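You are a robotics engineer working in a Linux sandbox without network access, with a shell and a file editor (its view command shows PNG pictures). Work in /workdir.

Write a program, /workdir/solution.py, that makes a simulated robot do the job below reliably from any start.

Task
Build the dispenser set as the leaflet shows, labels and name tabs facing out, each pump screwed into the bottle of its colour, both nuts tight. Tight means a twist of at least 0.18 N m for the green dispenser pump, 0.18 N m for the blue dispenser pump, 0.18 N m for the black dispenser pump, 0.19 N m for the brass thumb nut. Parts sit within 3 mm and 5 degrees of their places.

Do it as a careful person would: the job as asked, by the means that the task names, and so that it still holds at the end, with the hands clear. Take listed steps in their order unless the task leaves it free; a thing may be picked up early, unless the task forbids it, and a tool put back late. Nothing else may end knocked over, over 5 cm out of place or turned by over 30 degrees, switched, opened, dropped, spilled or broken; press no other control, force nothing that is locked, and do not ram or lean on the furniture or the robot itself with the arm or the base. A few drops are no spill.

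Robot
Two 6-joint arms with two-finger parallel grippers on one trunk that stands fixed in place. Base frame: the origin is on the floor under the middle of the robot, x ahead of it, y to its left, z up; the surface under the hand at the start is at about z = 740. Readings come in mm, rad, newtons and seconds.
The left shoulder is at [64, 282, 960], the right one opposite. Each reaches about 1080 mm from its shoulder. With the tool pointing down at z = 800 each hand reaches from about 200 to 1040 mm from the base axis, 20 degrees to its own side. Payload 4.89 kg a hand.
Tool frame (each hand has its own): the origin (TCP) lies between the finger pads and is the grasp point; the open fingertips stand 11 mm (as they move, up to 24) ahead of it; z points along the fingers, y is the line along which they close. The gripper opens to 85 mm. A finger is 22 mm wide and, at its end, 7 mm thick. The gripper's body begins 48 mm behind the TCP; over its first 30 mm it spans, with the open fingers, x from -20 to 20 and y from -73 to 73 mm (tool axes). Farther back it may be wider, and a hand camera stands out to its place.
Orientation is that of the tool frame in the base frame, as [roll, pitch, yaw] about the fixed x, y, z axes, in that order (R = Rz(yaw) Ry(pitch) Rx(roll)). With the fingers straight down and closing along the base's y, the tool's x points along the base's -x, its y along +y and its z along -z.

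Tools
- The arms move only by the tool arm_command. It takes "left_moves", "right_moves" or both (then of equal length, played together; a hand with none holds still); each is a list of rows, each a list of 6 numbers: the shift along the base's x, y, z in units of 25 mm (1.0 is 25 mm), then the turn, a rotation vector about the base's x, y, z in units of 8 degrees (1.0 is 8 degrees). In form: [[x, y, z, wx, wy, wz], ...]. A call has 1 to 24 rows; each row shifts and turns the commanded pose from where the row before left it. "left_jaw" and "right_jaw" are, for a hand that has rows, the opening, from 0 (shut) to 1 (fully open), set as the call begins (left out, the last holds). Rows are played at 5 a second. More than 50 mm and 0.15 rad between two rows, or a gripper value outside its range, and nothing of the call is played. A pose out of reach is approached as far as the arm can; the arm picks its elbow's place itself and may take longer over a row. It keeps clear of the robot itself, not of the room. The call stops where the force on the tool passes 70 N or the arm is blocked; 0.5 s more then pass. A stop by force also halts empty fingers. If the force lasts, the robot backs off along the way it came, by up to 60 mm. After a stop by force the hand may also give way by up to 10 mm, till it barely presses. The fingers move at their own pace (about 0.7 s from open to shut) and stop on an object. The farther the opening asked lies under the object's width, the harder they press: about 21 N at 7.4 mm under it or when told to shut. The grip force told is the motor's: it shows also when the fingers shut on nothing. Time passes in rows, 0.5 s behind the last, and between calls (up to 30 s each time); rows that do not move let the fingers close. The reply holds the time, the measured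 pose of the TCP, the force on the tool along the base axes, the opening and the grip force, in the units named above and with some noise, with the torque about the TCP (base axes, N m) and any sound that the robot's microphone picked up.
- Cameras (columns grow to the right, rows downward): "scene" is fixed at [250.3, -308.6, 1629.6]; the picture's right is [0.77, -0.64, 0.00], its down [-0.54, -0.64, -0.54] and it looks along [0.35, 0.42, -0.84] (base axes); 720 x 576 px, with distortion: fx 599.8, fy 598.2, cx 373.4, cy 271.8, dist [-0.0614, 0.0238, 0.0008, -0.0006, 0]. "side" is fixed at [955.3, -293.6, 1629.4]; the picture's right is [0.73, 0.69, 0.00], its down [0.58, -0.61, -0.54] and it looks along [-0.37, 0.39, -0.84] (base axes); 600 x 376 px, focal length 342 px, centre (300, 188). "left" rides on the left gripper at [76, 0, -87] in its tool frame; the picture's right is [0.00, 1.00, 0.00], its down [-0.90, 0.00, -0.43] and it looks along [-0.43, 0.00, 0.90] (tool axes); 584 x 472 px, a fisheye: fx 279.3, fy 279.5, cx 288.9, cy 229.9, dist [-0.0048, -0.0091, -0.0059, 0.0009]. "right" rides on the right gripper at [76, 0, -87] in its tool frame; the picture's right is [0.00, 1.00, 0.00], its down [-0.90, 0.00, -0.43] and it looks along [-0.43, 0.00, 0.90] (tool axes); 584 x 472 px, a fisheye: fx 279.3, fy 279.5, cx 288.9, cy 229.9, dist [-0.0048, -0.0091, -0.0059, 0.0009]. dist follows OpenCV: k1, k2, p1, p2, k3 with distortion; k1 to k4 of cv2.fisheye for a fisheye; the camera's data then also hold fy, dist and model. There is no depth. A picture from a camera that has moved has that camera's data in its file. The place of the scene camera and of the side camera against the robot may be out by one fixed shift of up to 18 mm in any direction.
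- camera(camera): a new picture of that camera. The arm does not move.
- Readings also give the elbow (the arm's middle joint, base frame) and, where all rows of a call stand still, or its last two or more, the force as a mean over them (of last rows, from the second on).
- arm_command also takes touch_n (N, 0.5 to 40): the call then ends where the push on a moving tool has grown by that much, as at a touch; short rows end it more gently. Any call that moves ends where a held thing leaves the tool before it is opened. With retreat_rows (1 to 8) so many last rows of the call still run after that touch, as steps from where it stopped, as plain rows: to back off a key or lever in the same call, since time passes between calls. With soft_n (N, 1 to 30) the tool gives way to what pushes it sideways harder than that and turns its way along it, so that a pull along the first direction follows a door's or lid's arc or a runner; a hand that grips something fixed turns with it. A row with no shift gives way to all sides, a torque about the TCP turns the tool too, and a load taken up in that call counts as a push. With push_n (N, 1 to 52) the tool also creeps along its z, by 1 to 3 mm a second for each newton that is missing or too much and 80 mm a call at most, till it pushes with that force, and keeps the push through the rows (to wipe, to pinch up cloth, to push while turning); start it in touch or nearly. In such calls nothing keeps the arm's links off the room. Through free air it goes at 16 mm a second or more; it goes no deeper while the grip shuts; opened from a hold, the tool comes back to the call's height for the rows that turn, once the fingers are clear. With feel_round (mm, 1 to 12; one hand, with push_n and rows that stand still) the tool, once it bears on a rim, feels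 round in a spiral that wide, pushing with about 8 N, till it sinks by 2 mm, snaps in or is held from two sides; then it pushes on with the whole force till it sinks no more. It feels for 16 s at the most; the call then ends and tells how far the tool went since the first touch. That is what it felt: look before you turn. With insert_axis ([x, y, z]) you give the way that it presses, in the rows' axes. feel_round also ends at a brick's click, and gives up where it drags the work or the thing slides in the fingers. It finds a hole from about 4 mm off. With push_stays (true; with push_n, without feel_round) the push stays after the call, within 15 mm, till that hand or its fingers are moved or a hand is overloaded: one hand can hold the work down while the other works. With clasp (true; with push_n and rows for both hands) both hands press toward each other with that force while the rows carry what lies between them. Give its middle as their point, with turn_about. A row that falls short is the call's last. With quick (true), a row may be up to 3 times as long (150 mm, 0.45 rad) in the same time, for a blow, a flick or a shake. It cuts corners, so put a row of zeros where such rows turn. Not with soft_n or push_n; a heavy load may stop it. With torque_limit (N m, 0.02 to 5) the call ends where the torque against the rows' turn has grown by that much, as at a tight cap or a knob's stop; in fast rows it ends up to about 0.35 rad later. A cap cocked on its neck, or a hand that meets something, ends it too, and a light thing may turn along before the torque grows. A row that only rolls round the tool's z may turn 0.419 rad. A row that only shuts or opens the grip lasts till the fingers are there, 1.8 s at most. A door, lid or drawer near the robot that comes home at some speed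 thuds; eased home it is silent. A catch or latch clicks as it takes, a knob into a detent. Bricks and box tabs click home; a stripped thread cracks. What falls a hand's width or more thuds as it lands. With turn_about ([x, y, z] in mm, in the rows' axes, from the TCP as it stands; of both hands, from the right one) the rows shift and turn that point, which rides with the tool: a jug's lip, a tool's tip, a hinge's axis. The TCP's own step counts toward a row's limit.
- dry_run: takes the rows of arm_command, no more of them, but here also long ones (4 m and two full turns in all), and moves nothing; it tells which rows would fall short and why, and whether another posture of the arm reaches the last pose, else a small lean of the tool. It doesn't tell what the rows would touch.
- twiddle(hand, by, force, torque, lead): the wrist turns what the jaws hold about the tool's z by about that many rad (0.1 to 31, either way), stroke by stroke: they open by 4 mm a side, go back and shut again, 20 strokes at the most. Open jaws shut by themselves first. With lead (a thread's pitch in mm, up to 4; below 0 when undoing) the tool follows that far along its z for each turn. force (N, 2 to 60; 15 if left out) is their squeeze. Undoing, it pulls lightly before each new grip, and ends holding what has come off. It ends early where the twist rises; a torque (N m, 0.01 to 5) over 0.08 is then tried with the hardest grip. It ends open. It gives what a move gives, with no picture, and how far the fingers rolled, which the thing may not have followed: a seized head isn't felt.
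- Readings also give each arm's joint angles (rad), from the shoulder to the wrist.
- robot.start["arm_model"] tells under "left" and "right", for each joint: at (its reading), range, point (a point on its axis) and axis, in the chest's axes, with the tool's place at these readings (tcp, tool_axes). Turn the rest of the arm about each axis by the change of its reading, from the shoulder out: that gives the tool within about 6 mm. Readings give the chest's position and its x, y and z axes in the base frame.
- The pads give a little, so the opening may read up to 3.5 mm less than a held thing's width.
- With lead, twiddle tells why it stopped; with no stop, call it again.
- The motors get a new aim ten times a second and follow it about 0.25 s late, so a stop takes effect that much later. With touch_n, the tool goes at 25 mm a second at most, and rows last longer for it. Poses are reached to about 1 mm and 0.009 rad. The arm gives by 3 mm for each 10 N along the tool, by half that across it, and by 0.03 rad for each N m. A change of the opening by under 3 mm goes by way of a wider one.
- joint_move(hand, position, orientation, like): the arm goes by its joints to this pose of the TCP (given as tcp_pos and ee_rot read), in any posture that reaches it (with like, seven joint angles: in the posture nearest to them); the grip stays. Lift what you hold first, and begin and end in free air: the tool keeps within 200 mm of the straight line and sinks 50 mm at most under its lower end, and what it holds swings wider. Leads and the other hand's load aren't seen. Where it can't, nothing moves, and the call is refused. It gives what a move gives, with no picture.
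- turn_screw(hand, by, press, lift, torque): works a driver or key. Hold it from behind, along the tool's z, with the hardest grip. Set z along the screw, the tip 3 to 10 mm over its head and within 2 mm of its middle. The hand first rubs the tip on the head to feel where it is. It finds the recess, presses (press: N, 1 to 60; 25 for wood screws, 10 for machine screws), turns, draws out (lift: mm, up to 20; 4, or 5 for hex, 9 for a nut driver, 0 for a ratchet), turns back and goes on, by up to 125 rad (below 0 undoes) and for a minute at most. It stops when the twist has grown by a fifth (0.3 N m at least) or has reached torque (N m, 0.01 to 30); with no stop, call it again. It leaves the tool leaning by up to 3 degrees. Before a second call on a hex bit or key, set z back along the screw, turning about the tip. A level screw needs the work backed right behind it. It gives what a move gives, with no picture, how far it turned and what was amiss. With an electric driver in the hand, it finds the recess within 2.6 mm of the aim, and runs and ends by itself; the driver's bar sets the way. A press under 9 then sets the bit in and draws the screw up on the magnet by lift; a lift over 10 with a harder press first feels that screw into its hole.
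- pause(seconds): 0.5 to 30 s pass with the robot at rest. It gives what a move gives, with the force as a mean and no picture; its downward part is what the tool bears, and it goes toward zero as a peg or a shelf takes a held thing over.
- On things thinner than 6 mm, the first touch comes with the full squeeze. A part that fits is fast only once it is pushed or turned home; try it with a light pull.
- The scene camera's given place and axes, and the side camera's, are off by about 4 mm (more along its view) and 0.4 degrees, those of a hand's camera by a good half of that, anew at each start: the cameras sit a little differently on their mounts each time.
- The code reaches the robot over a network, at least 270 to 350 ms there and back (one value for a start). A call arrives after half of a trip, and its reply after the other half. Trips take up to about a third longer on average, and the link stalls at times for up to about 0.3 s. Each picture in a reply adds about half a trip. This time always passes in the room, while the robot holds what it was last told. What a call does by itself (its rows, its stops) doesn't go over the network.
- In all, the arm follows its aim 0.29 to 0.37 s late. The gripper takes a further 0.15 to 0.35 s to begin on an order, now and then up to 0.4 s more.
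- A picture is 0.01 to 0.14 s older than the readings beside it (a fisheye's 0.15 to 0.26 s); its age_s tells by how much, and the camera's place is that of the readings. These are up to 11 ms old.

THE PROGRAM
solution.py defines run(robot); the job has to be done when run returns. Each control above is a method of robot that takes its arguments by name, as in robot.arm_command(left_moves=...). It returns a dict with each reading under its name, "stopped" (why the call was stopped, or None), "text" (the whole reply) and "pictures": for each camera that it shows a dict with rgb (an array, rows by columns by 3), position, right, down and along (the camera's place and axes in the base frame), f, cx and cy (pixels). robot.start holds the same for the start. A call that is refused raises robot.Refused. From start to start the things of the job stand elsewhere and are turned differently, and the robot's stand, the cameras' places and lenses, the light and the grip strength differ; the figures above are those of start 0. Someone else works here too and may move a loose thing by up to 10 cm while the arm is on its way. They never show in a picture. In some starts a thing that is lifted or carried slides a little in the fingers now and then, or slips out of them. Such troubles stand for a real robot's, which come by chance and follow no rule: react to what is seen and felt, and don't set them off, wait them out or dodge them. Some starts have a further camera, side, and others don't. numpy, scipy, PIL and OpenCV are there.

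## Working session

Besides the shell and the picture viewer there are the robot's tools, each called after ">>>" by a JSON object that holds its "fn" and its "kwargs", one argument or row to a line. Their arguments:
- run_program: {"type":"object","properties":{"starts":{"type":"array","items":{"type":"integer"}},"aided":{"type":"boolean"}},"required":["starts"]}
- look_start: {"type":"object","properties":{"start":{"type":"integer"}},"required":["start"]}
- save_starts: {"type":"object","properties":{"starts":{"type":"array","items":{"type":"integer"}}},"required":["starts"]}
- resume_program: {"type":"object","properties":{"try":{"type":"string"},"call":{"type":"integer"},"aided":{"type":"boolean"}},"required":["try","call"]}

Start 0 reads:
time_s: 0.0
left_tcp_pos: [638.9, 305.1, 1080.1]
left_ee_rot: [3.142, 0.0, -3.14]
left_wrist_force: [-0.1, 0.4, -0.4]
left_ft_torque: [-0.01, 0.0, 0.01]
left_width: 85.3
left_grip_force: 0.1
left_joint angles: [-0.033, 0.206, 0.0, 1.503, 1.709, 1.571, -0.031]
left_elbow: [144.7, 416.6, 1375.1]
right_tcp_pos: [684.6, -306.6, 1042.3]
right_ee_rot: [3.141, 0.0, 3.141]
right_wrist_force: [0.1, 0.3, -1.0]
right_ft_torque: [-0.01, 0.0, 0.02]
right_width: 85.1
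right_grip_force: 0.0
right_joint angles: [-0.033, 0.326, 0.0, 1.445, 1.772, 1.571, -0.033]
right_elbow: [196.2, -417.9, 1362.2]
chest position: [-0.1, -0.1, 960.0]
chest axes: [[1.0, 0.0004, 0.0], [-0.0004, 1.0, 0.0], [0.0, 0.0, 1.0]]
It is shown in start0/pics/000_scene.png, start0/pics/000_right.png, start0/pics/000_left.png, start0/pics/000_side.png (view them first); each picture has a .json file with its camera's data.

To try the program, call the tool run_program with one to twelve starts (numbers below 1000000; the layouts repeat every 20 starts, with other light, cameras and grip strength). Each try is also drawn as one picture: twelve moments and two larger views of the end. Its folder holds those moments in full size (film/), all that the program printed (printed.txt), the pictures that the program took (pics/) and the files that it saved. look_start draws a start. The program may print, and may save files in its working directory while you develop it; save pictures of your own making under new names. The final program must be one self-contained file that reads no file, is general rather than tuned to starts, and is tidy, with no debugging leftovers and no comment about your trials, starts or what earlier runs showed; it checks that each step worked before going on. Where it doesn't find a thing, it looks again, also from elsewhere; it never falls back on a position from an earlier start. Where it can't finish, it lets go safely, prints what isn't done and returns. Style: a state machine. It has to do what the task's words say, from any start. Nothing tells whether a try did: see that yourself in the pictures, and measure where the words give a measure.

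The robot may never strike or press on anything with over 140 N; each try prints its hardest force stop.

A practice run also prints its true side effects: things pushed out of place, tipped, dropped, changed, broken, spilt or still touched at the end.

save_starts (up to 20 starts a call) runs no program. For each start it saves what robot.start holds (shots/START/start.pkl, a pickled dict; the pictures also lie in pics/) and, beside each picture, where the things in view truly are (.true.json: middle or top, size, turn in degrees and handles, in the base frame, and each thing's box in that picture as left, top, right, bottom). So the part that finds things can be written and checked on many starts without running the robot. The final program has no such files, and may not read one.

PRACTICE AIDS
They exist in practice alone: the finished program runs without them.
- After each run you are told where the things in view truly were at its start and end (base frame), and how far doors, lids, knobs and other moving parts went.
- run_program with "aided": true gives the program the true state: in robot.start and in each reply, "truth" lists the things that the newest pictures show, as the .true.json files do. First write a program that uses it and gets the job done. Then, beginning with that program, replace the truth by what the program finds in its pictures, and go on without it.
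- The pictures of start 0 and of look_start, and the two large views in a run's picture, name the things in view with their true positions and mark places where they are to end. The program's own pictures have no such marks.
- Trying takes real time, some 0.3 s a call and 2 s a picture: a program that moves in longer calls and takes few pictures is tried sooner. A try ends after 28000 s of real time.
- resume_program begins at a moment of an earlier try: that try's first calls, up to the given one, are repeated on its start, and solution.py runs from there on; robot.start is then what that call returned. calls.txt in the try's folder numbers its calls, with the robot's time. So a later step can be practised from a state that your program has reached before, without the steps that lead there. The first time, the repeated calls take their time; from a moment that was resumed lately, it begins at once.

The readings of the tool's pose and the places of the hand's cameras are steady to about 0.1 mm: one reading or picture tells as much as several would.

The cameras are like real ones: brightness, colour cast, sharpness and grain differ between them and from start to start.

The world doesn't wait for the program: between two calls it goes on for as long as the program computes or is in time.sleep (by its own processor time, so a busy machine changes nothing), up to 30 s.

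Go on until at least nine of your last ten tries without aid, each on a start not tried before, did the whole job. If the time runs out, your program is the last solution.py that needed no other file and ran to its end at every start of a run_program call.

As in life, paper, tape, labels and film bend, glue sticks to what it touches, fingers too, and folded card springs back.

```bash
cd /workdir; ls -laR . | head -50; for f in start0/pics/*.json; do echo $f; cat $f; echo; done; nproc; python3 -V
```

```text
.:
total 16
drwxr-xr-x  4 agent agent 4096 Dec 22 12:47 .
drwxr-xr-x 22 root  root  4096 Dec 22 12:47 ..
drwxr-xr-x  2 agent agent 4096 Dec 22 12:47 pics
drwxr-xr-x  3 agent agent 4096 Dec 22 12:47 start0

./pics:
total 8
drwxr-xr-x 2 agent agent 4096 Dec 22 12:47 .
drwxr-xr-x 4 agent agent 4096 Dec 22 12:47 ..

./start0:
total 12
drwxr-xr-x 3 agent agent 4096 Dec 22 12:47 .
drwxr-xr-x 4 agent agent 4096 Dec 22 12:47 ..
drwxr-xr-x 2 agent agent 4096 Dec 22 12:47 pics

./start0/pics:
total 1652
drwxr-xr-x 2 agent agent   4096 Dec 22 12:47 .
drwxr-xr-x 3 agent agent   4096 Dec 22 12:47 ..
-rw-r--r-- 1 agent agent    270 Jan  1  1970 000_left.json
-rw-r--r-- 1 agent agent 355647 Jan  1  1970 000_left.png
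-rw-r--r-- 1 agent agent    272 Jan  1  1970 000_right.json
-rw-r--r-- 1 agent agent 372386 Jan  1  1970 000_right.png
-rw-r--r-- 1 agent agent    276 Jan  1  1970 000_scene.json
-rw-r--r-- 1 agent agent 578518 Jan  1  1970 000_scene.png
-rw-r--r-- 1 agent agent    194 Jan  1  1970 000_side.json
-rw-r--r-- 1 agent agent 352405 Jan  1  1970 000_side.png
start0/pics/000_left.json
{"position": [563.1, 305.0, 1166.8], "right": [-0.001, 1.0, 0.0003], "down": [0.9027, 0.0007, 0.4303], "along": [0.4304, 0.0007, -0.9027], "f": 279.3, "cx": 288.9, "cy": 229.9, "fy": 279.5, "dist": [-0.0048, -0.0091, -0.0059, 0.0009], "model": "fisheye", "age_s": 0.161}
start0/pics/000_right.json
{"position": [608.4, -307.1, 1129.1], "right": [-0.0009, 1.0, 0.0005], "down": [0.9028, 0.0006, 0.4302], "along": [0.4302, 0.0008, -0.9028], "f": 279.3, "cx": 288.9, "cy": 229.9, "fy": 279.5, "dist": [-0.0048, -0.0091, -0.0059, 0.0009], "model": "fisheye", "age_s": 0.187}
start0/pics/000_scene.json
{"position": [250.3, -308.6, 1629.6], "right": [0.7672, -0.6414, 0.0], "down": [-0.5382, -0.6438, -0.5439], "along": [0.3488, 0.4173, -0.8391], "f": 599.8, "cx": 373.4, "cy": 271.8, "fy": 598.2, "dist": [-0.0614, 0.0238, 0.0008, -0.0006, 0], "model": "radial", "age_s": 0.082}
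start0/pics/000_side.json
{"position": [955.3, -293.6, 1629.4], "right": [0.7252, 0.6885, 0.0], "down": [0.5817, -0.6127, -0.535], "along": [-0.3684, 0.388, -0.8448], "f": 342.5, "cx": 300.0, "cy": 188.0, "age_s": 0.092}
2
Python 3.13.15
```

View /workdir/start0/pics/000_scene.png

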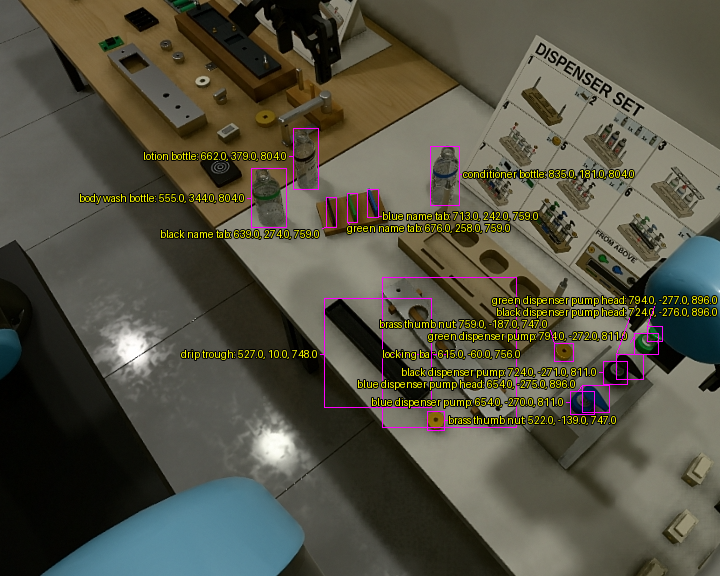

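View /workdir/start0/pics/000_right.png

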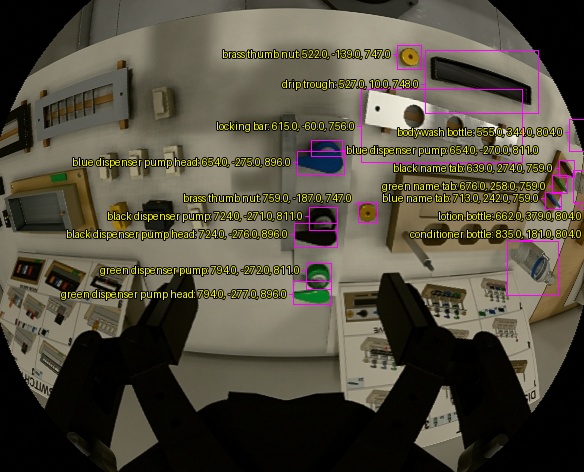

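View /workdir/start0/pics/000_left.png

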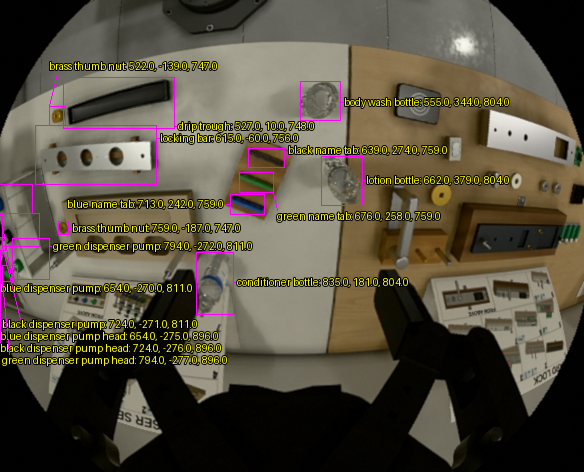

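View /workdir/start0/pics/000_side.png

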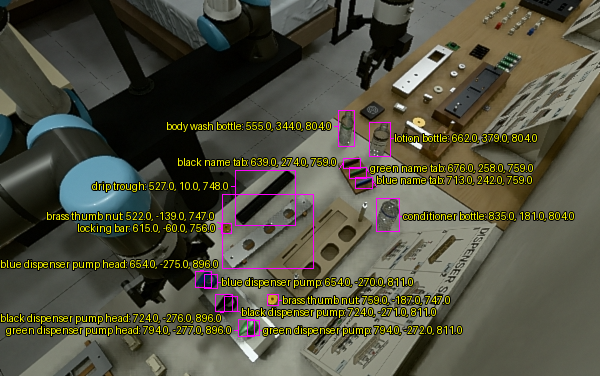

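>>> {"fn": "save_starts", "kwargs": {
  "starts": [0,1,2,3,4,5,6,7,8,9,10,11,12,13,14,15,16,17,18,19]
}}

```text
shots/0: start.pkl, pics/000_scene.true.json, pics/000_right.true.json, pics/000_left.true.json, pics/000_side.true.json
shots/1: start.pkl, pics/000_scene.true.json, pics/000_right.true.json, pics/000_left.true.json, pics/000_side.true.json
shots/2: start.pkl, pics/000_scene.true.json, pics/000_right.true.json, pics/000_left.true.json, pics/000_side.true.json
shots/3: start.pkl, pics/000_scene.true.json, pics/000_right.true.json, pics/000_left.true.json, pics/000_side.true.json
shots/4: start.pkl, pics/000_scene.true.json, pics/000_right.true.json, pics/000_left.true.json, pics/000_side.true.json
shots/5: start.pkl, pics/000_scene.true.json, pics/000_right.true.json, pics/000_left.true.json, pics/000_side.true.json
shots/6: start.pkl, pics/000_scene.true.json, pics/000_right.true.json, pics/000_left.true.json, pics/000_side.true.json
shots/7: start.pkl, pics/000_scene.true.json, pics/000_right.true.json, pics/000_left.true.json, pics/000_side.true.json
shots/8: start.pkl, pics/000_scene.true.json, pics/000_right.true.json, pics/000_left.true.json, pics/000_side.true.json
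shots/9: start.pkl, pics/000_scene.true.json, pics/000_right.true.json, pics/000_left.true.json, pics/000_side.true.json
shots/10: start.pkl, pics/000_scene.true.json, pics/000_right.true.json, pics/000_left.true.json, pics/000_side.true.json
shots/11: start.pkl, pics/000_scene.true.json, pics/000_right.true.json, pics/000_left.true.json, pics/000_side.true.json
shots/12: start.pkl, pics/000_scene.true.json, pics/000_right.true.json, pics/000_left.true.json, pics/000_side.true.json
shots/13: start.pkl, pics/000_scene.true.json, pics/000_right.true.json, pics/000_left.true.json, pics/000_side.true.json
shots/14: start.pkl, pics/000_scene.true.json, pics/000_right.true.json, pics/000_left.true.json, pics/000_side.true.json
shots/15: start.pkl, pics/000_scene.true.json, pics/000_right.true.json, pics/000_left.true.json, pics/000_side.true.json
shots/16: start.pkl, pics/000_scene.true.json, pics/000_right.true.json, pics/000_left.true.json, pics/000_side.true.json
shots/17: start.pkl, pics/000_scene.true.json, pics/000_right.true.json, pics/000_left.true.json, pics/000_side.true.json
shots/18: start.pkl, pics/000_scene.true.json, pics/000_right.true.json, pics/000_left.true.json, pics/000_side.true.json
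shots/19: start.pkl, pics/000_scene.true.json, pics/000_right.true.json, pics/000_left.true.json, pics/000_side.true.json
```

```bash
cd /workdir; ls shots/0 shots/0/pics; cat shots/0/pics/000_scene.true.json; python3 -c "
import pickle
d=pickle.load(open('shots/0/start.pkl','rb'))
for k,v in d.items():
    if k!='pictures': print(k,':',v)
for k,v in d['pictures'].items(): print(k,{a:(b if a!='rgb' else b.shape) for a,b in v.items()})
"; pip list 2>/dev/null; free -g; which gcc g++ cc
```

```text
shots/0:
pics
start.pkl

shots/0/pics:
000_left.json
000_left.png
000_left.true.json
000_right.json
000_right.png
000_right.true.json
000_scene.json
000_scene.png
000_scene.true.json
000_side.json
000_side.png
000_side.true.json
{"time_s": 0.0, "things": [{"name": "body wash bottle", "centre": [555.0, 344.0, 804.0], "size": [49.0, 38.0, 128.0], "yaw": 147.0, "tilt": 0, "foot_top_z": [740.0, 868.0], "box": [251, 168, 286, 227]}, {"name": "green name tab", "centre": [676.0, 258.0, 759.0], "size": [54.0, 5.0, 28.0], "yaw": -113.0, "tilt": 0, "foot_top_z": [745.0, 773.0], "box": [347, 193, 357, 222]}, {"name": "conditioner bottle", "centre": [835.0, 181.0, 804.0], "size": [49.0, 38.0, 128.0], "yaw": 178.0, "tilt": 0, "foot_top_z": [740.0, 868.0], "box": [430, 146, 459, 205]}, {"name": "blue name tab", "centre": [713.0, 242.0, 759.0], "size": [54.0, 5.0, 28.0], "yaw": -113.0, "tilt": 0, "foot_top_z": [745.0, 773.0], "box": [367, 189, 378, 217]}, {"name": "lotion bottle", "centre": [662.0, 379.0, 804.0], "size": [49.0, 38.0, 128.0], "yaw": 29.0, "tilt": 0, "foot_top_z": [740.0, 868.0], "box": [293, 128, 318, 189]}, {"name": "black name tab", "centre": [639.0, 274.0, 759.0], "size": [54.0, 5.0, 28.0], "yaw": -113.0, "tilt": 0, "foot_top_z": [745.0, 773.0], "box": [326, 197, 336, 227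]}, {"name": "locking bar", "centre": [615.0, -60.0, 756.0], "size": [286.0, 48.0, 4.0], "yaw": -95.0, "tilt": 0, "foot_top_z": [754.0, 758.0], "box": [382, 277, 516, 427]}, {"name": "drip trough", "centre": [527.0, 10.0, 748.0], "size": [220.0, 36.0, 16.0], "yaw": -88.0, "tilt": 0, "foot_top_z": [740.0, 756.0], "box": [324, 298, 431, 407]}, {"name": "green dispenser pump", "centre": [794.0, -272.0, 811.0], "size": [29.0, 28.0, 129.0], "yaw": -91.0, "tilt": 0, "foot_top_z": [747.0, 876.0], "box": [634, 333, 658, 354]}, {"name": "blue dispenser pump", "centre": [654.0, -270.0, 811.0], "size": [29.0, 28.0, 129.0], "yaw": -91.0, "tilt": 0, "foot_top_z": [747.0, 876.0], "box": [570, 391, 594, 414]}, {"name": "black dispenser pump", "centre": [724.0, -271.0, 811.0], "size": [29.0, 28.0, 129.0], "yaw": -91.0, "tilt": 0, "foot_top_z": [747.0, 876.0], "box": [603, 361, 627, 384]}, {"name": "brass thumb nut", "centre": [759.0, -187.0, 747.0], "size": [27.0, 27.0, 14.0], "yaw": 107.0, "tilt": 0, "foot_top_z": [740.0, 754.0], "box": [554, 343, 573, 361]}, {"name": "brass thumb nut", "centre": [522.0, -139.0, 747.0], "size": [27.0, 27.0, 14.0], "yaw": 124.0, "tilt": 0, "foot_top_z": [740.0, 754.0], "box": [427, 411, 444, 430]}, {"name": "blue dispenser pump head", "centre": [654.0, -275.0, 896.0], "handles": [[654.0, -270.0, 903.0]], "moves": "slides", "axis": [0.0, 0.0, -1.0], "now": -0.0, "shut_open": [0.0, 11.0], "box": [582, 385, 609, 412]}, {"name": "black dispenser pump head", "centre": [724.0, -276.0, 896.0], "handles": [[724.0, -271.0, 903.0]], "moves": "slides", "axis": [0.0, 0.0, -1.0], "now": -0.0, "shut_open": [0.0, 11.0], "box": [616, 354, 643, 379]}, {"name": "green dispenser pump head", "centre": [794.0, -277.0, 896.0], "handles": [[794.0, -272.0, 903.0]], "moves": "slides",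 "axis": [0.0, 0.0, -1.0], "now": -0.0, "shut_open": [0.0, 11.0], "box": [647, 326, 662, 341]}]}stopped : None
text : time_s: 0.0
left_tcp_pos: [638.9, 305.1, 1080.1]
left_ee_rot: [3.142, 0.0, -3.14]
left_wrist_force: [-0.1, 0.4, -0.4]
left_ft_torque: [-0.01, 0.0, 0.01]
left_width: 85.3
left_grip_force: 0.1
left_joint angles: [-0.033, 0.206, 0.0, 1.503, 1.709, 1.571, -0.031]
left_elbow: [144.7, 416.6, 1375.1]
right_tcp_pos: [684.6, -306.6, 1042.3]
right_ee_rot: [3.141, 0.0, 3.141]
right_wrist_force: [0.1, 0.3, -1.0]
right_ft_torque: [-0.01, 0.0, 0.02]
right_width: 85.1
right_grip_force: 0.0
right_joint angles: [-0.033, 0.326, 0.0, 1.445, 1.772, 1.571, -0.033]
right_elbow: [196.2, -417.9, 1362.2]
chest position: [-0.1, -0.1, 960.0]
chest axes: [[1.0, 0.0004, 0.0], [-0.0004, 1.0, 0.0], [0.0, 0.0, 1.0]]
time_s : 0.0
left_tcp_pos : [638.9, 305.1, 1080.1]
left_ee_rot : [3.142, 0.0, -3.14]
left_wrist_force : [-0.1, 0.4, -0.4]
left_ft_torque : [-0.01, 0.0, 0.01]
left_width : 85.3
left_grip_force : 0.1
left_joint angles : [-0.033, 0.206, 0.0, 1.503, 1.709, 1.571, -0.031]
left_elbow : [144.7, 416.6, 1375.1]
right_tcp_pos : [684.6, -306.6, 1042.3]
right_ee_rot : [3.141, 0.0, 3.141]
right_wrist_force : [0.1, 0.3, -1.0]
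right_ft_torque : [-0.01, 0.0, 0.02]
right_width : 85.1
right_grip_force : 0.0
right_joint angles : [-0.033, 0.326, 0.0, 1.445, 1.772, 1.571, -0.033]
right_elbow : [196.2, -417.9, 1362.2]
chest position : [-0.1, -0.1, 960.0]
chest axes : [[1.0, 0.0004, 0.0], [-0.0004, 1.0, 0.0], [0.0, 0.0, 1.0]]
arm_model : {'left': {'at': [-0.03246, 0.20543, 0.0, 1.50343, 1.7092, 1.57045, -0.03194], 'range': [[-2.96706, 2.96706], [-1.65806, 1.95477], [0.0, 0.0], [0.03491, 2.86234], [-1.15192, 4.76475], [-2.96706, 2.96706], [-3.05433, 3.05433]], 'point': [[60.0, 420.0, 0.0], [64.5, 282.1, 0.0], [64.5, 282.1, 0.0], [146.9, 415.8, 416.1], [535.0, 428.5, 362.1], [539.1, 301.5, 362.1], [639.1, 304.7, 262.1]], 'axis': [[0.0, 0.0, -1.0], [-0.0325, 0.9995, 0.0], [0.0, 0.0, 0.0], [-0.0325, 0.9995, 0.0], [0.0325, -0.9995, 0.0], [0.9995, 0.0325, 0.0003], [-0.0003, 0.0003, 1.0]], 'slides': [False, False, False, False, False, False, False], 'tcp': [639.1, 304.7, 120.1], 'tool_axes': [[-1.0, -0.0006, -0.0003], [-0.0006, 1.0, -0.0003], [0.0003, -0.0003, -1.0]]}, 'right': {'at': [-0.03368, 0.3262, 0.0, 1.44583, 1.77203, 1.57097, -0.03403], 'range': [[-2.96706, 2.96706], [-1.65806, 1.95477], [0.0, 0.0], [0.03491, 2.86234], [-1.15192, 4.76475], [-2.96706, 2.96706], [-3.05433, 3.05433]], 'point': [[60.0, -420.0, 0.0], [64.6, -282.1, 0.0], [64.6, -282.1, 0.0], [196.3, -417.6, 402.6], [580.2, -430.5, 324.3], [584.5, -303.6, 324.3], [684.4, -306.9, 224.3]], 'axis': [[0.0, 0.0, 1.0], [0.0336, 0.9994, 0.0], [0.0, 0.0, 0.0], [0.0336, 0.9994, 0.0], [-0.0336, -0.9994, 0.0], [-0.9994, 0.0336, -0.0002], [0.0002, -0.0001, -1.0]], 'slides': [False, False, False, False, False, False, False], 'tcp': [684.5, -306.9, 82.2], 'tool_axes': [[-1.0, -0.0004, -0.0002], [-0.0004, 1.0, -0.0001], [0.0002, -0.0001, -1.0]]}}
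scene {'position': array([ 250.3, -308.6, 1629.6]), 'right': array([ 0.7672, -0.6414,  0.    ]), 'down': array([-0.5382, -0.6438, -0.5439]), 'along': array([ 0.3488,  0.4173, -0.8391]), 'f': 599.8, 'cx': 373.4, 'cy': 271.8, 'fy': 598.2, 'dist': array([-0.0614,  0.0238,  0.0008, -0.0006,  0.    ]), 'model': 'radial', 'age_s': 0.082, 'rgb': (576, 720, 3)}
right {'position': array([ 608.4, -307.1, 1129.1]), 'right': array([-9.e-04,  1.e+00,  5.e-04]), 'down': array([9.028e-01, 6.000e-04, 4.302e-01]), 'along': array([ 4.302e-01,  8.000e-04, -9.028e-01]), 'f': 279.3, 'cx': 288.9, 'cy': 229.9, 'fy': 279.5, 'dist': array([-0.0048, -0.0091, -0.0059,  0.0009]), 'model': 'fisheye', 'age_s': 0.187, 'rgb': (472, 584, 3)}
left {'position': array([ 563.1,  305. , 1166.8]), 'right': array([-1.e-03,  1.e+00,  3.e-04]), 'down': array([9.027e-01, 7.000e-04, 4.303e-01]), 'along': array([ 4.304e-01,  7.000e-04, -9.027e-01]), 'f': 279.3, 'cx': 288.9, 'cy': 229.9, 'fy': 279.5, 'dist': array([-0.0048, -0.0091, -0.0059,  0.0009]), 'model': 'fisheye', 'age_s': 0.161, 'rgb': (472, 584, 3)}
side {'position': array([ 955.3, -293.6, 1629.4]), 'right': array([0.7252, 0.6885, 0.    ]), 'down': array([ 0.5817, -0.6127, -0.535 ]), 'along': array([-0.3684,  0.388 , -0.8448]), 'f': 342.5, 'cx': 300.0, 'cy': 188.0, 'age_s': 0.092, 'rgb': (376, 600, 3)}
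               total        used        free      shared  buff/cache   available
Mem:               3           0           3           0           0           3
Swap:              0           0           0which: no gcc in (/usr/local/sbin:/usr/local/bin:/usr/sbin:/usr/bin:/sbin:/bin)
which: no g++ in (/usr/local/sbin:/usr/local/bin:/usr/sbin:/usr/bin:/sbin:/bin)
which: no cc in (/usr/local/sbin:/usr/local/bin:/usr/sbin:/usr/bin:/sbin:/bin)
```

View /workdir/shots/0/pics/000_scene.png

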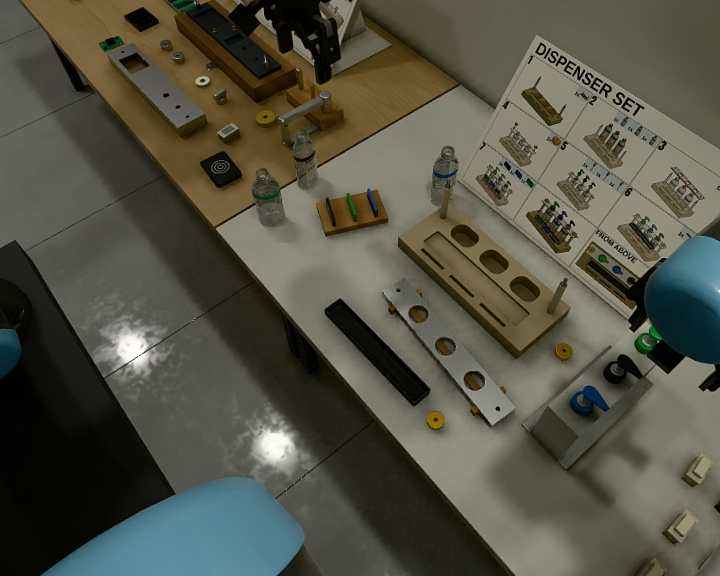

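```bash
cd /workdir; mkdir -p v; python3 -c "
import cv2,numpy as np,pickle,json
print(cv2.__version__,np.__version__)
for g in range(5):
    ims=[]
    for s in range(g*4,g*4+4):
        im=cv2.imread(f'shots/{s}/pics/000_scene.png'); print(s,im.shape)
        im=cv2.resize(im,(900,720),interpolation=cv2.INTER_CUBIC)
        cv2.putText(im,str(s),(10,30),0,1,(0,255,255),2)
        ims.append(im)
    cv2.imwrite(f'v/m{g}.png',np.vstack([np.hstack(ims[:2]),np.hstack(ims[2:])]))
for s in range(20):
    d=pickle.load(open(f'shots/{s}/start.pkl','rb'))
    print(s,d['left_tcp_pos'],d['right_tcp_pos'],d['chest position'],[(k,list(v['position']),v['f'],v['rgb'].shape) for k,v in d['pictures'].items()])
" | sed 's/np.float64//g'
```

```text
4.12.0 2.3.5
0 (576, 720, 3)
1 (576, 720, 3)
2 (576, 720, 3)
3 (576, 720, 3)
4 (576, 720, 3)
5 (576, 720, 3)
6 (576, 720, 3)
7 (576, 720, 3)
8 (576, 720, 3)
9 (576, 720, 3)
10 (576, 720, 3)
11 (576, 720, 3)
12 (576, 720, 3)
13 (576, 720, 3)
14 (576, 720, 3)
15 (576, 720, 3)
16 (576, 720, 3)
17 (576, 720, 3)
18 (576, 720, 3)
19 (576, 720, 3)
0 [638.9, 305.1, 1080.1] [684.6, -306.6, 1042.3] [-0.1, -0.1, 960.0] [('scene', [(250.3), (-308.6), (1629.6)], 599.8, (576, 720, 3)), ('right', [(608.4), (-307.1), (1129.1)], 279.3, (472, 584, 3)), ('left', [(563.1), (305.0), (1166.8)], 279.3, (472, 584, 3)), ('side', [(955.3), (-293.6), (1629.4)], 342.5, (376, 600, 3))]
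1 [638.7, 205.7, 1081.8] [583.2, -324.4, 1068.9] [0.0, -0.1, 960.1] [('scene', [(831.4), (-392.4), (1594.6)], 530.2, (576, 720, 3)), ('right', [(507.8), (-325.2), (1155.8)], 279.3, (472, 584, 3)), ('left', [(562.9), (205.6), (1168.5)], 279.3, (472, 584, 3)), ('side', [(188.6), (621.3), (1460.8)], 516.5, (376, 600, 3))]
2 [580.9, 259.8, 1020.1] [538.3, -320.2, 1075.0] [0.1, -0.1, 959.8] [('scene', [(908.5), (554.2), (1512.2)], 553.1, (576, 720, 3)), ('right', [(463.6), (-319.8), (1161.9)], 279.3, (472, 584, 3)), ('left', [(505.1), (259.8), (1107.1)], 279.3, (472, 584, 3)), ('side', [(307.8), (-111.8), (1752.0)], 510.0, (376, 600, 3))]
3 [608.5, 362.7, 1016.8] [632.3, -122.9, 1044.0] [0.1, -0.0, 959.9] [('scene', [(845.3), (-484.5), (1460.4)], 568.3, (576, 720, 3)), ('right', [(556.7), (-123.5), (1131.0)], 279.3, (472, 584, 3)), ('left', [(532.7), (362.7), (1103.9)], 279.3, (472, 584, 3)), ('side', [(374.3), (115.3), (1751.7)], 474.6, (376, 600, 3))]
4 [590.0, 427.5, 1041.6] [617.7, -173.9, 1020.9] [-0.1, 0.1, 959.9] [('scene', [(217.4), (-861.3), (1528.1)], 756.1, (576, 720, 3)), ('right', [(542.5), (-173.3), (1107.6)], 279.3, (472, 584, 3)), ('left', [(514.6), (427.3), (1128.4)], 279.3, (472, 584, 3)), ('side', [(22.9), (1080.8), (1529.0)], 516.5, (376, 600, 3))]
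5 [649.7, 244.1, 1019.5] [623.2, -170.2, 1071.5] [-0.0, -0.0, 960.1] [('scene', [(808.4), (-518.2), (1553.2)], 580.0, (576, 720, 3)), ('right', [(547.1), (-169.1), (1158.2)], 279.3, (472, 584, 3)), ('left', [(573.8), (244.2), (1106.1)], 279.3, (472, 584, 3)), ('side', [(171.7), (132.2), (1744.3)], 497.3, (376, 600, 3))]
6 [586.9, 185.8, 1023.5] [596.3, -300.3, 1048.9] [0.1, 0.1, 960.0] [('scene', [(27.9), (-510.3), (1342.1)], 729.4, (576, 720, 3)), ('right', [(520.8), (-299.2), (1135.8)], 279.3, (472, 584, 3)), ('left', [(511.3), (185.6), (1110.2)], 279.3, (472, 584, 3)), ('side', [(12.5), (549.0), (1343.0)], 504.1, (376, 600, 3))]
7 [545.8, 128.4, 1095.6] [573.4, -358.0, 1117.1] [-0.1, 0.1, 960.1] [('scene', [(110.7), (-633.3), (1441.0)], 756.1, (576, 720, 3)), ('right', [(497.1), (-358.0), (1203.8)], 279.3, (472, 584, 3)), ('left', [(469.9), (128.4), (1182.3)], 279.3, (472, 584, 3)), ('side', [(912.7), (-786.1), (1460.4)], 368.7, (376, 600, 3))]
8 [543.5, 137.9, 1071.6] [500.0, -253.6, 1098.3] [0.0, -0.1, 960.0] [('scene', [(-38.4), (-876.6), (1600.9)], 756.1, (576, 720, 3)), ('right', [(424.4), (-252.6), (1185.2)], 279.3, (472, 584, 3)), ('left', [(467.7), (137.6), (1158.5)], 279.3, (472, 584, 3)), ('side', [(888.6), (-592.1), (1609.2)], 383.6, (376, 600, 3))]
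9 [497.0, 259.8, 1113.3] [549.9, -109.0, 1060.1] [-0.2, -0.2, 959.9] [('scene', [(310.4), (740.2), (1430.7)], 686.6, (576, 720, 3)), ('right', [(473.9), (-108.4), (1146.7)], 279.3, (472, 584, 3)), ('left', [(421.3), (259.6), (1200.1)], 279.3, (472, 584, 3)), ('side', [(69.8), (-528.1), (1395.8)], 516.5, (376, 600, 3))]
10 [600.1, 265.4, 1052.7] [534.3, -169.9, 1036.8] [-0.0, 0.2, 960.0] [('scene', [(814.9), (-483.4), (1539.2)], 553.2, (576, 720, 3)), ('right', [(457.5), (-170.0), (1124.0)], 279.3, (472, 584, 3)), ('left', [(524.2), (265.4), (1139.6)], 279.3, (472, 584, 3)), ('side', [(402.4), (50.7), (1774.8)], 371.4, (376, 600, 3))]
11 [620.3, 232.8, 1055.3] [629.4, -213.0, 1097.8] [-0.1, -0.1, 960.1] [('scene', [(277.8), (-659.2), (1400.4)], 679.7, (576, 720, 3)), ('right', [(554.7), (-213.2), (1184.6)], 279.3, (472, 584, 3)), ('left', [(544.6), (232.7), (1142.1)], 279.3, (472, 584, 3)), ('side', [(137.2), (636.7), (1400.4)], 516.5, (376, 600, 3))]
12 [592.6, 166.4, 1018.0] [644.9, -409.6, 1115.8] [-0.1, -0.0, 960.0] [('scene', [(284.7), (-669.9), (1344.0)], 719.7, (576, 720, 3)), ('right', [(568.7), (-409.2), (1202.9)], 279.3, (472, 584, 3)), ('left', [(516.9), (166.8), (1105.0)], 279.3, (472, 584, 3)), ('side', [(988.6), (-491.2), (1568.2)], 425.2, (376, 600, 3))]
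13 [635.6, 303.0, 1111.9] [672.9, -217.4, 1036.7] [-0.0, -0.1, 960.0] [('scene', [(42.7), (654.4), (1349.4)], 715.6, (576, 720, 3)), ('right', [(597.7), (-217.5), (1123.7)], 279.3, (472, 584, 3)), ('left', [(559.8), (302.7), (1198.8)], 279.3, (472, 584, 3)), ('side', [(-373.9), (1159.6), (1715.1)], 516.5, (376, 600, 3))]
14 [559.1, 41.0, 1071.1] [513.0, -431.3, 1060.4] [-0.0, -0.2, 960.0] [('scene', [(663.5), (-623.3), (1630.3)], 536.0, (576, 720, 3)), ('right', [(437.2), (-430.6), (1147.2)], 279.3, (472, 584, 3)), ('left', [(483.3), (41.2), (1158.0)], 279.3, (472, 584, 3)), ('side', [(236.2), (-133.9), (1766.0)], 516.5, (376, 600, 3))]
15 [578.8, 227.0, 1041.0] [525.5, -194.1, 1078.4] [-0.0, 0.2, 959.9] [('scene', [(367.0), (-661.2), (1445.6)], 614.1, (576, 720, 3)), ('right', [(450.4), (-194.7), (1165.2)], 279.3, (472, 584, 3)), ('left', [(502.9), (227.1), (1127.9)], 279.3, (472, 584, 3)), ('side', [(939.3), (934.9), (1651.7)], 516.5, (376, 600, 3))]
16 [525.1, 196.1, 1013.9] [611.6, -249.0, 1047.4] [0.2, -0.2, 959.9] [('scene', [(899.1), (-511.5), (1542.1)], 564.5, (576, 720, 3)), ('right', [(535.6), (-249.8), (1134.6)], 279.3, (472, 584, 3)), ('left', [(449.4), (196.1), (1100.7)], 279.3, (472, 584, 3)), ('side', [(-22.2), (976.1), (2071.3)], 516.5, (376, 600, 3))]
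17 [566.6, 329.1, 1037.0] [542.2, -142.0, 1101.6] [0.1, 0.0, 960.0] [('scene', [(954.2), (927.3), (1729.4)], 756.1, (576, 720, 3)), ('right', [(466.7), (-142.8), (1188.4)], 279.3, (472, 584, 3)), ('left', [(490.8), (329.1), (1123.9)], 279.3, (472, 584, 3)), ('side', [(236.4), (114.3), (1748.4)], 440.2, (376, 600, 3))]
18 [597.6, 357.0, 1108.7] [547.0, -123.0, 1011.3] [0.1, 0.1, 959.9] [('scene', [(-2.3), (973.1), (1624.8)], 756.1, (576, 720, 3)), ('right', [(470.1), (-123.1), (1098.4)], 279.3, (472, 584, 3)), ('left', [(521.9), (357.1), (1195.1)], 279.3, (472, 584, 3)), ('side', [(819.6), (-470.1), (1588.3)], 375.5, (376, 600, 3))]
19 [526.6, 192.6, 1081.7] [608.4, -291.7, 1039.2] [0.1, 0.0, 959.9] [('scene', [(862.9), (471.8), (1519.8)], 529.2, (576, 720, 3)), ('right', [(532.4), (-292.3), (1126.1)], 279.3, (472, 584, 3)), ('left', [(450.7), (192.9), (1168.5)], 279.3, (472, 584, 3)), ('side', [(426.3), (-24.4), (1744.4)], 390.4, (376, 600, 3))]
```

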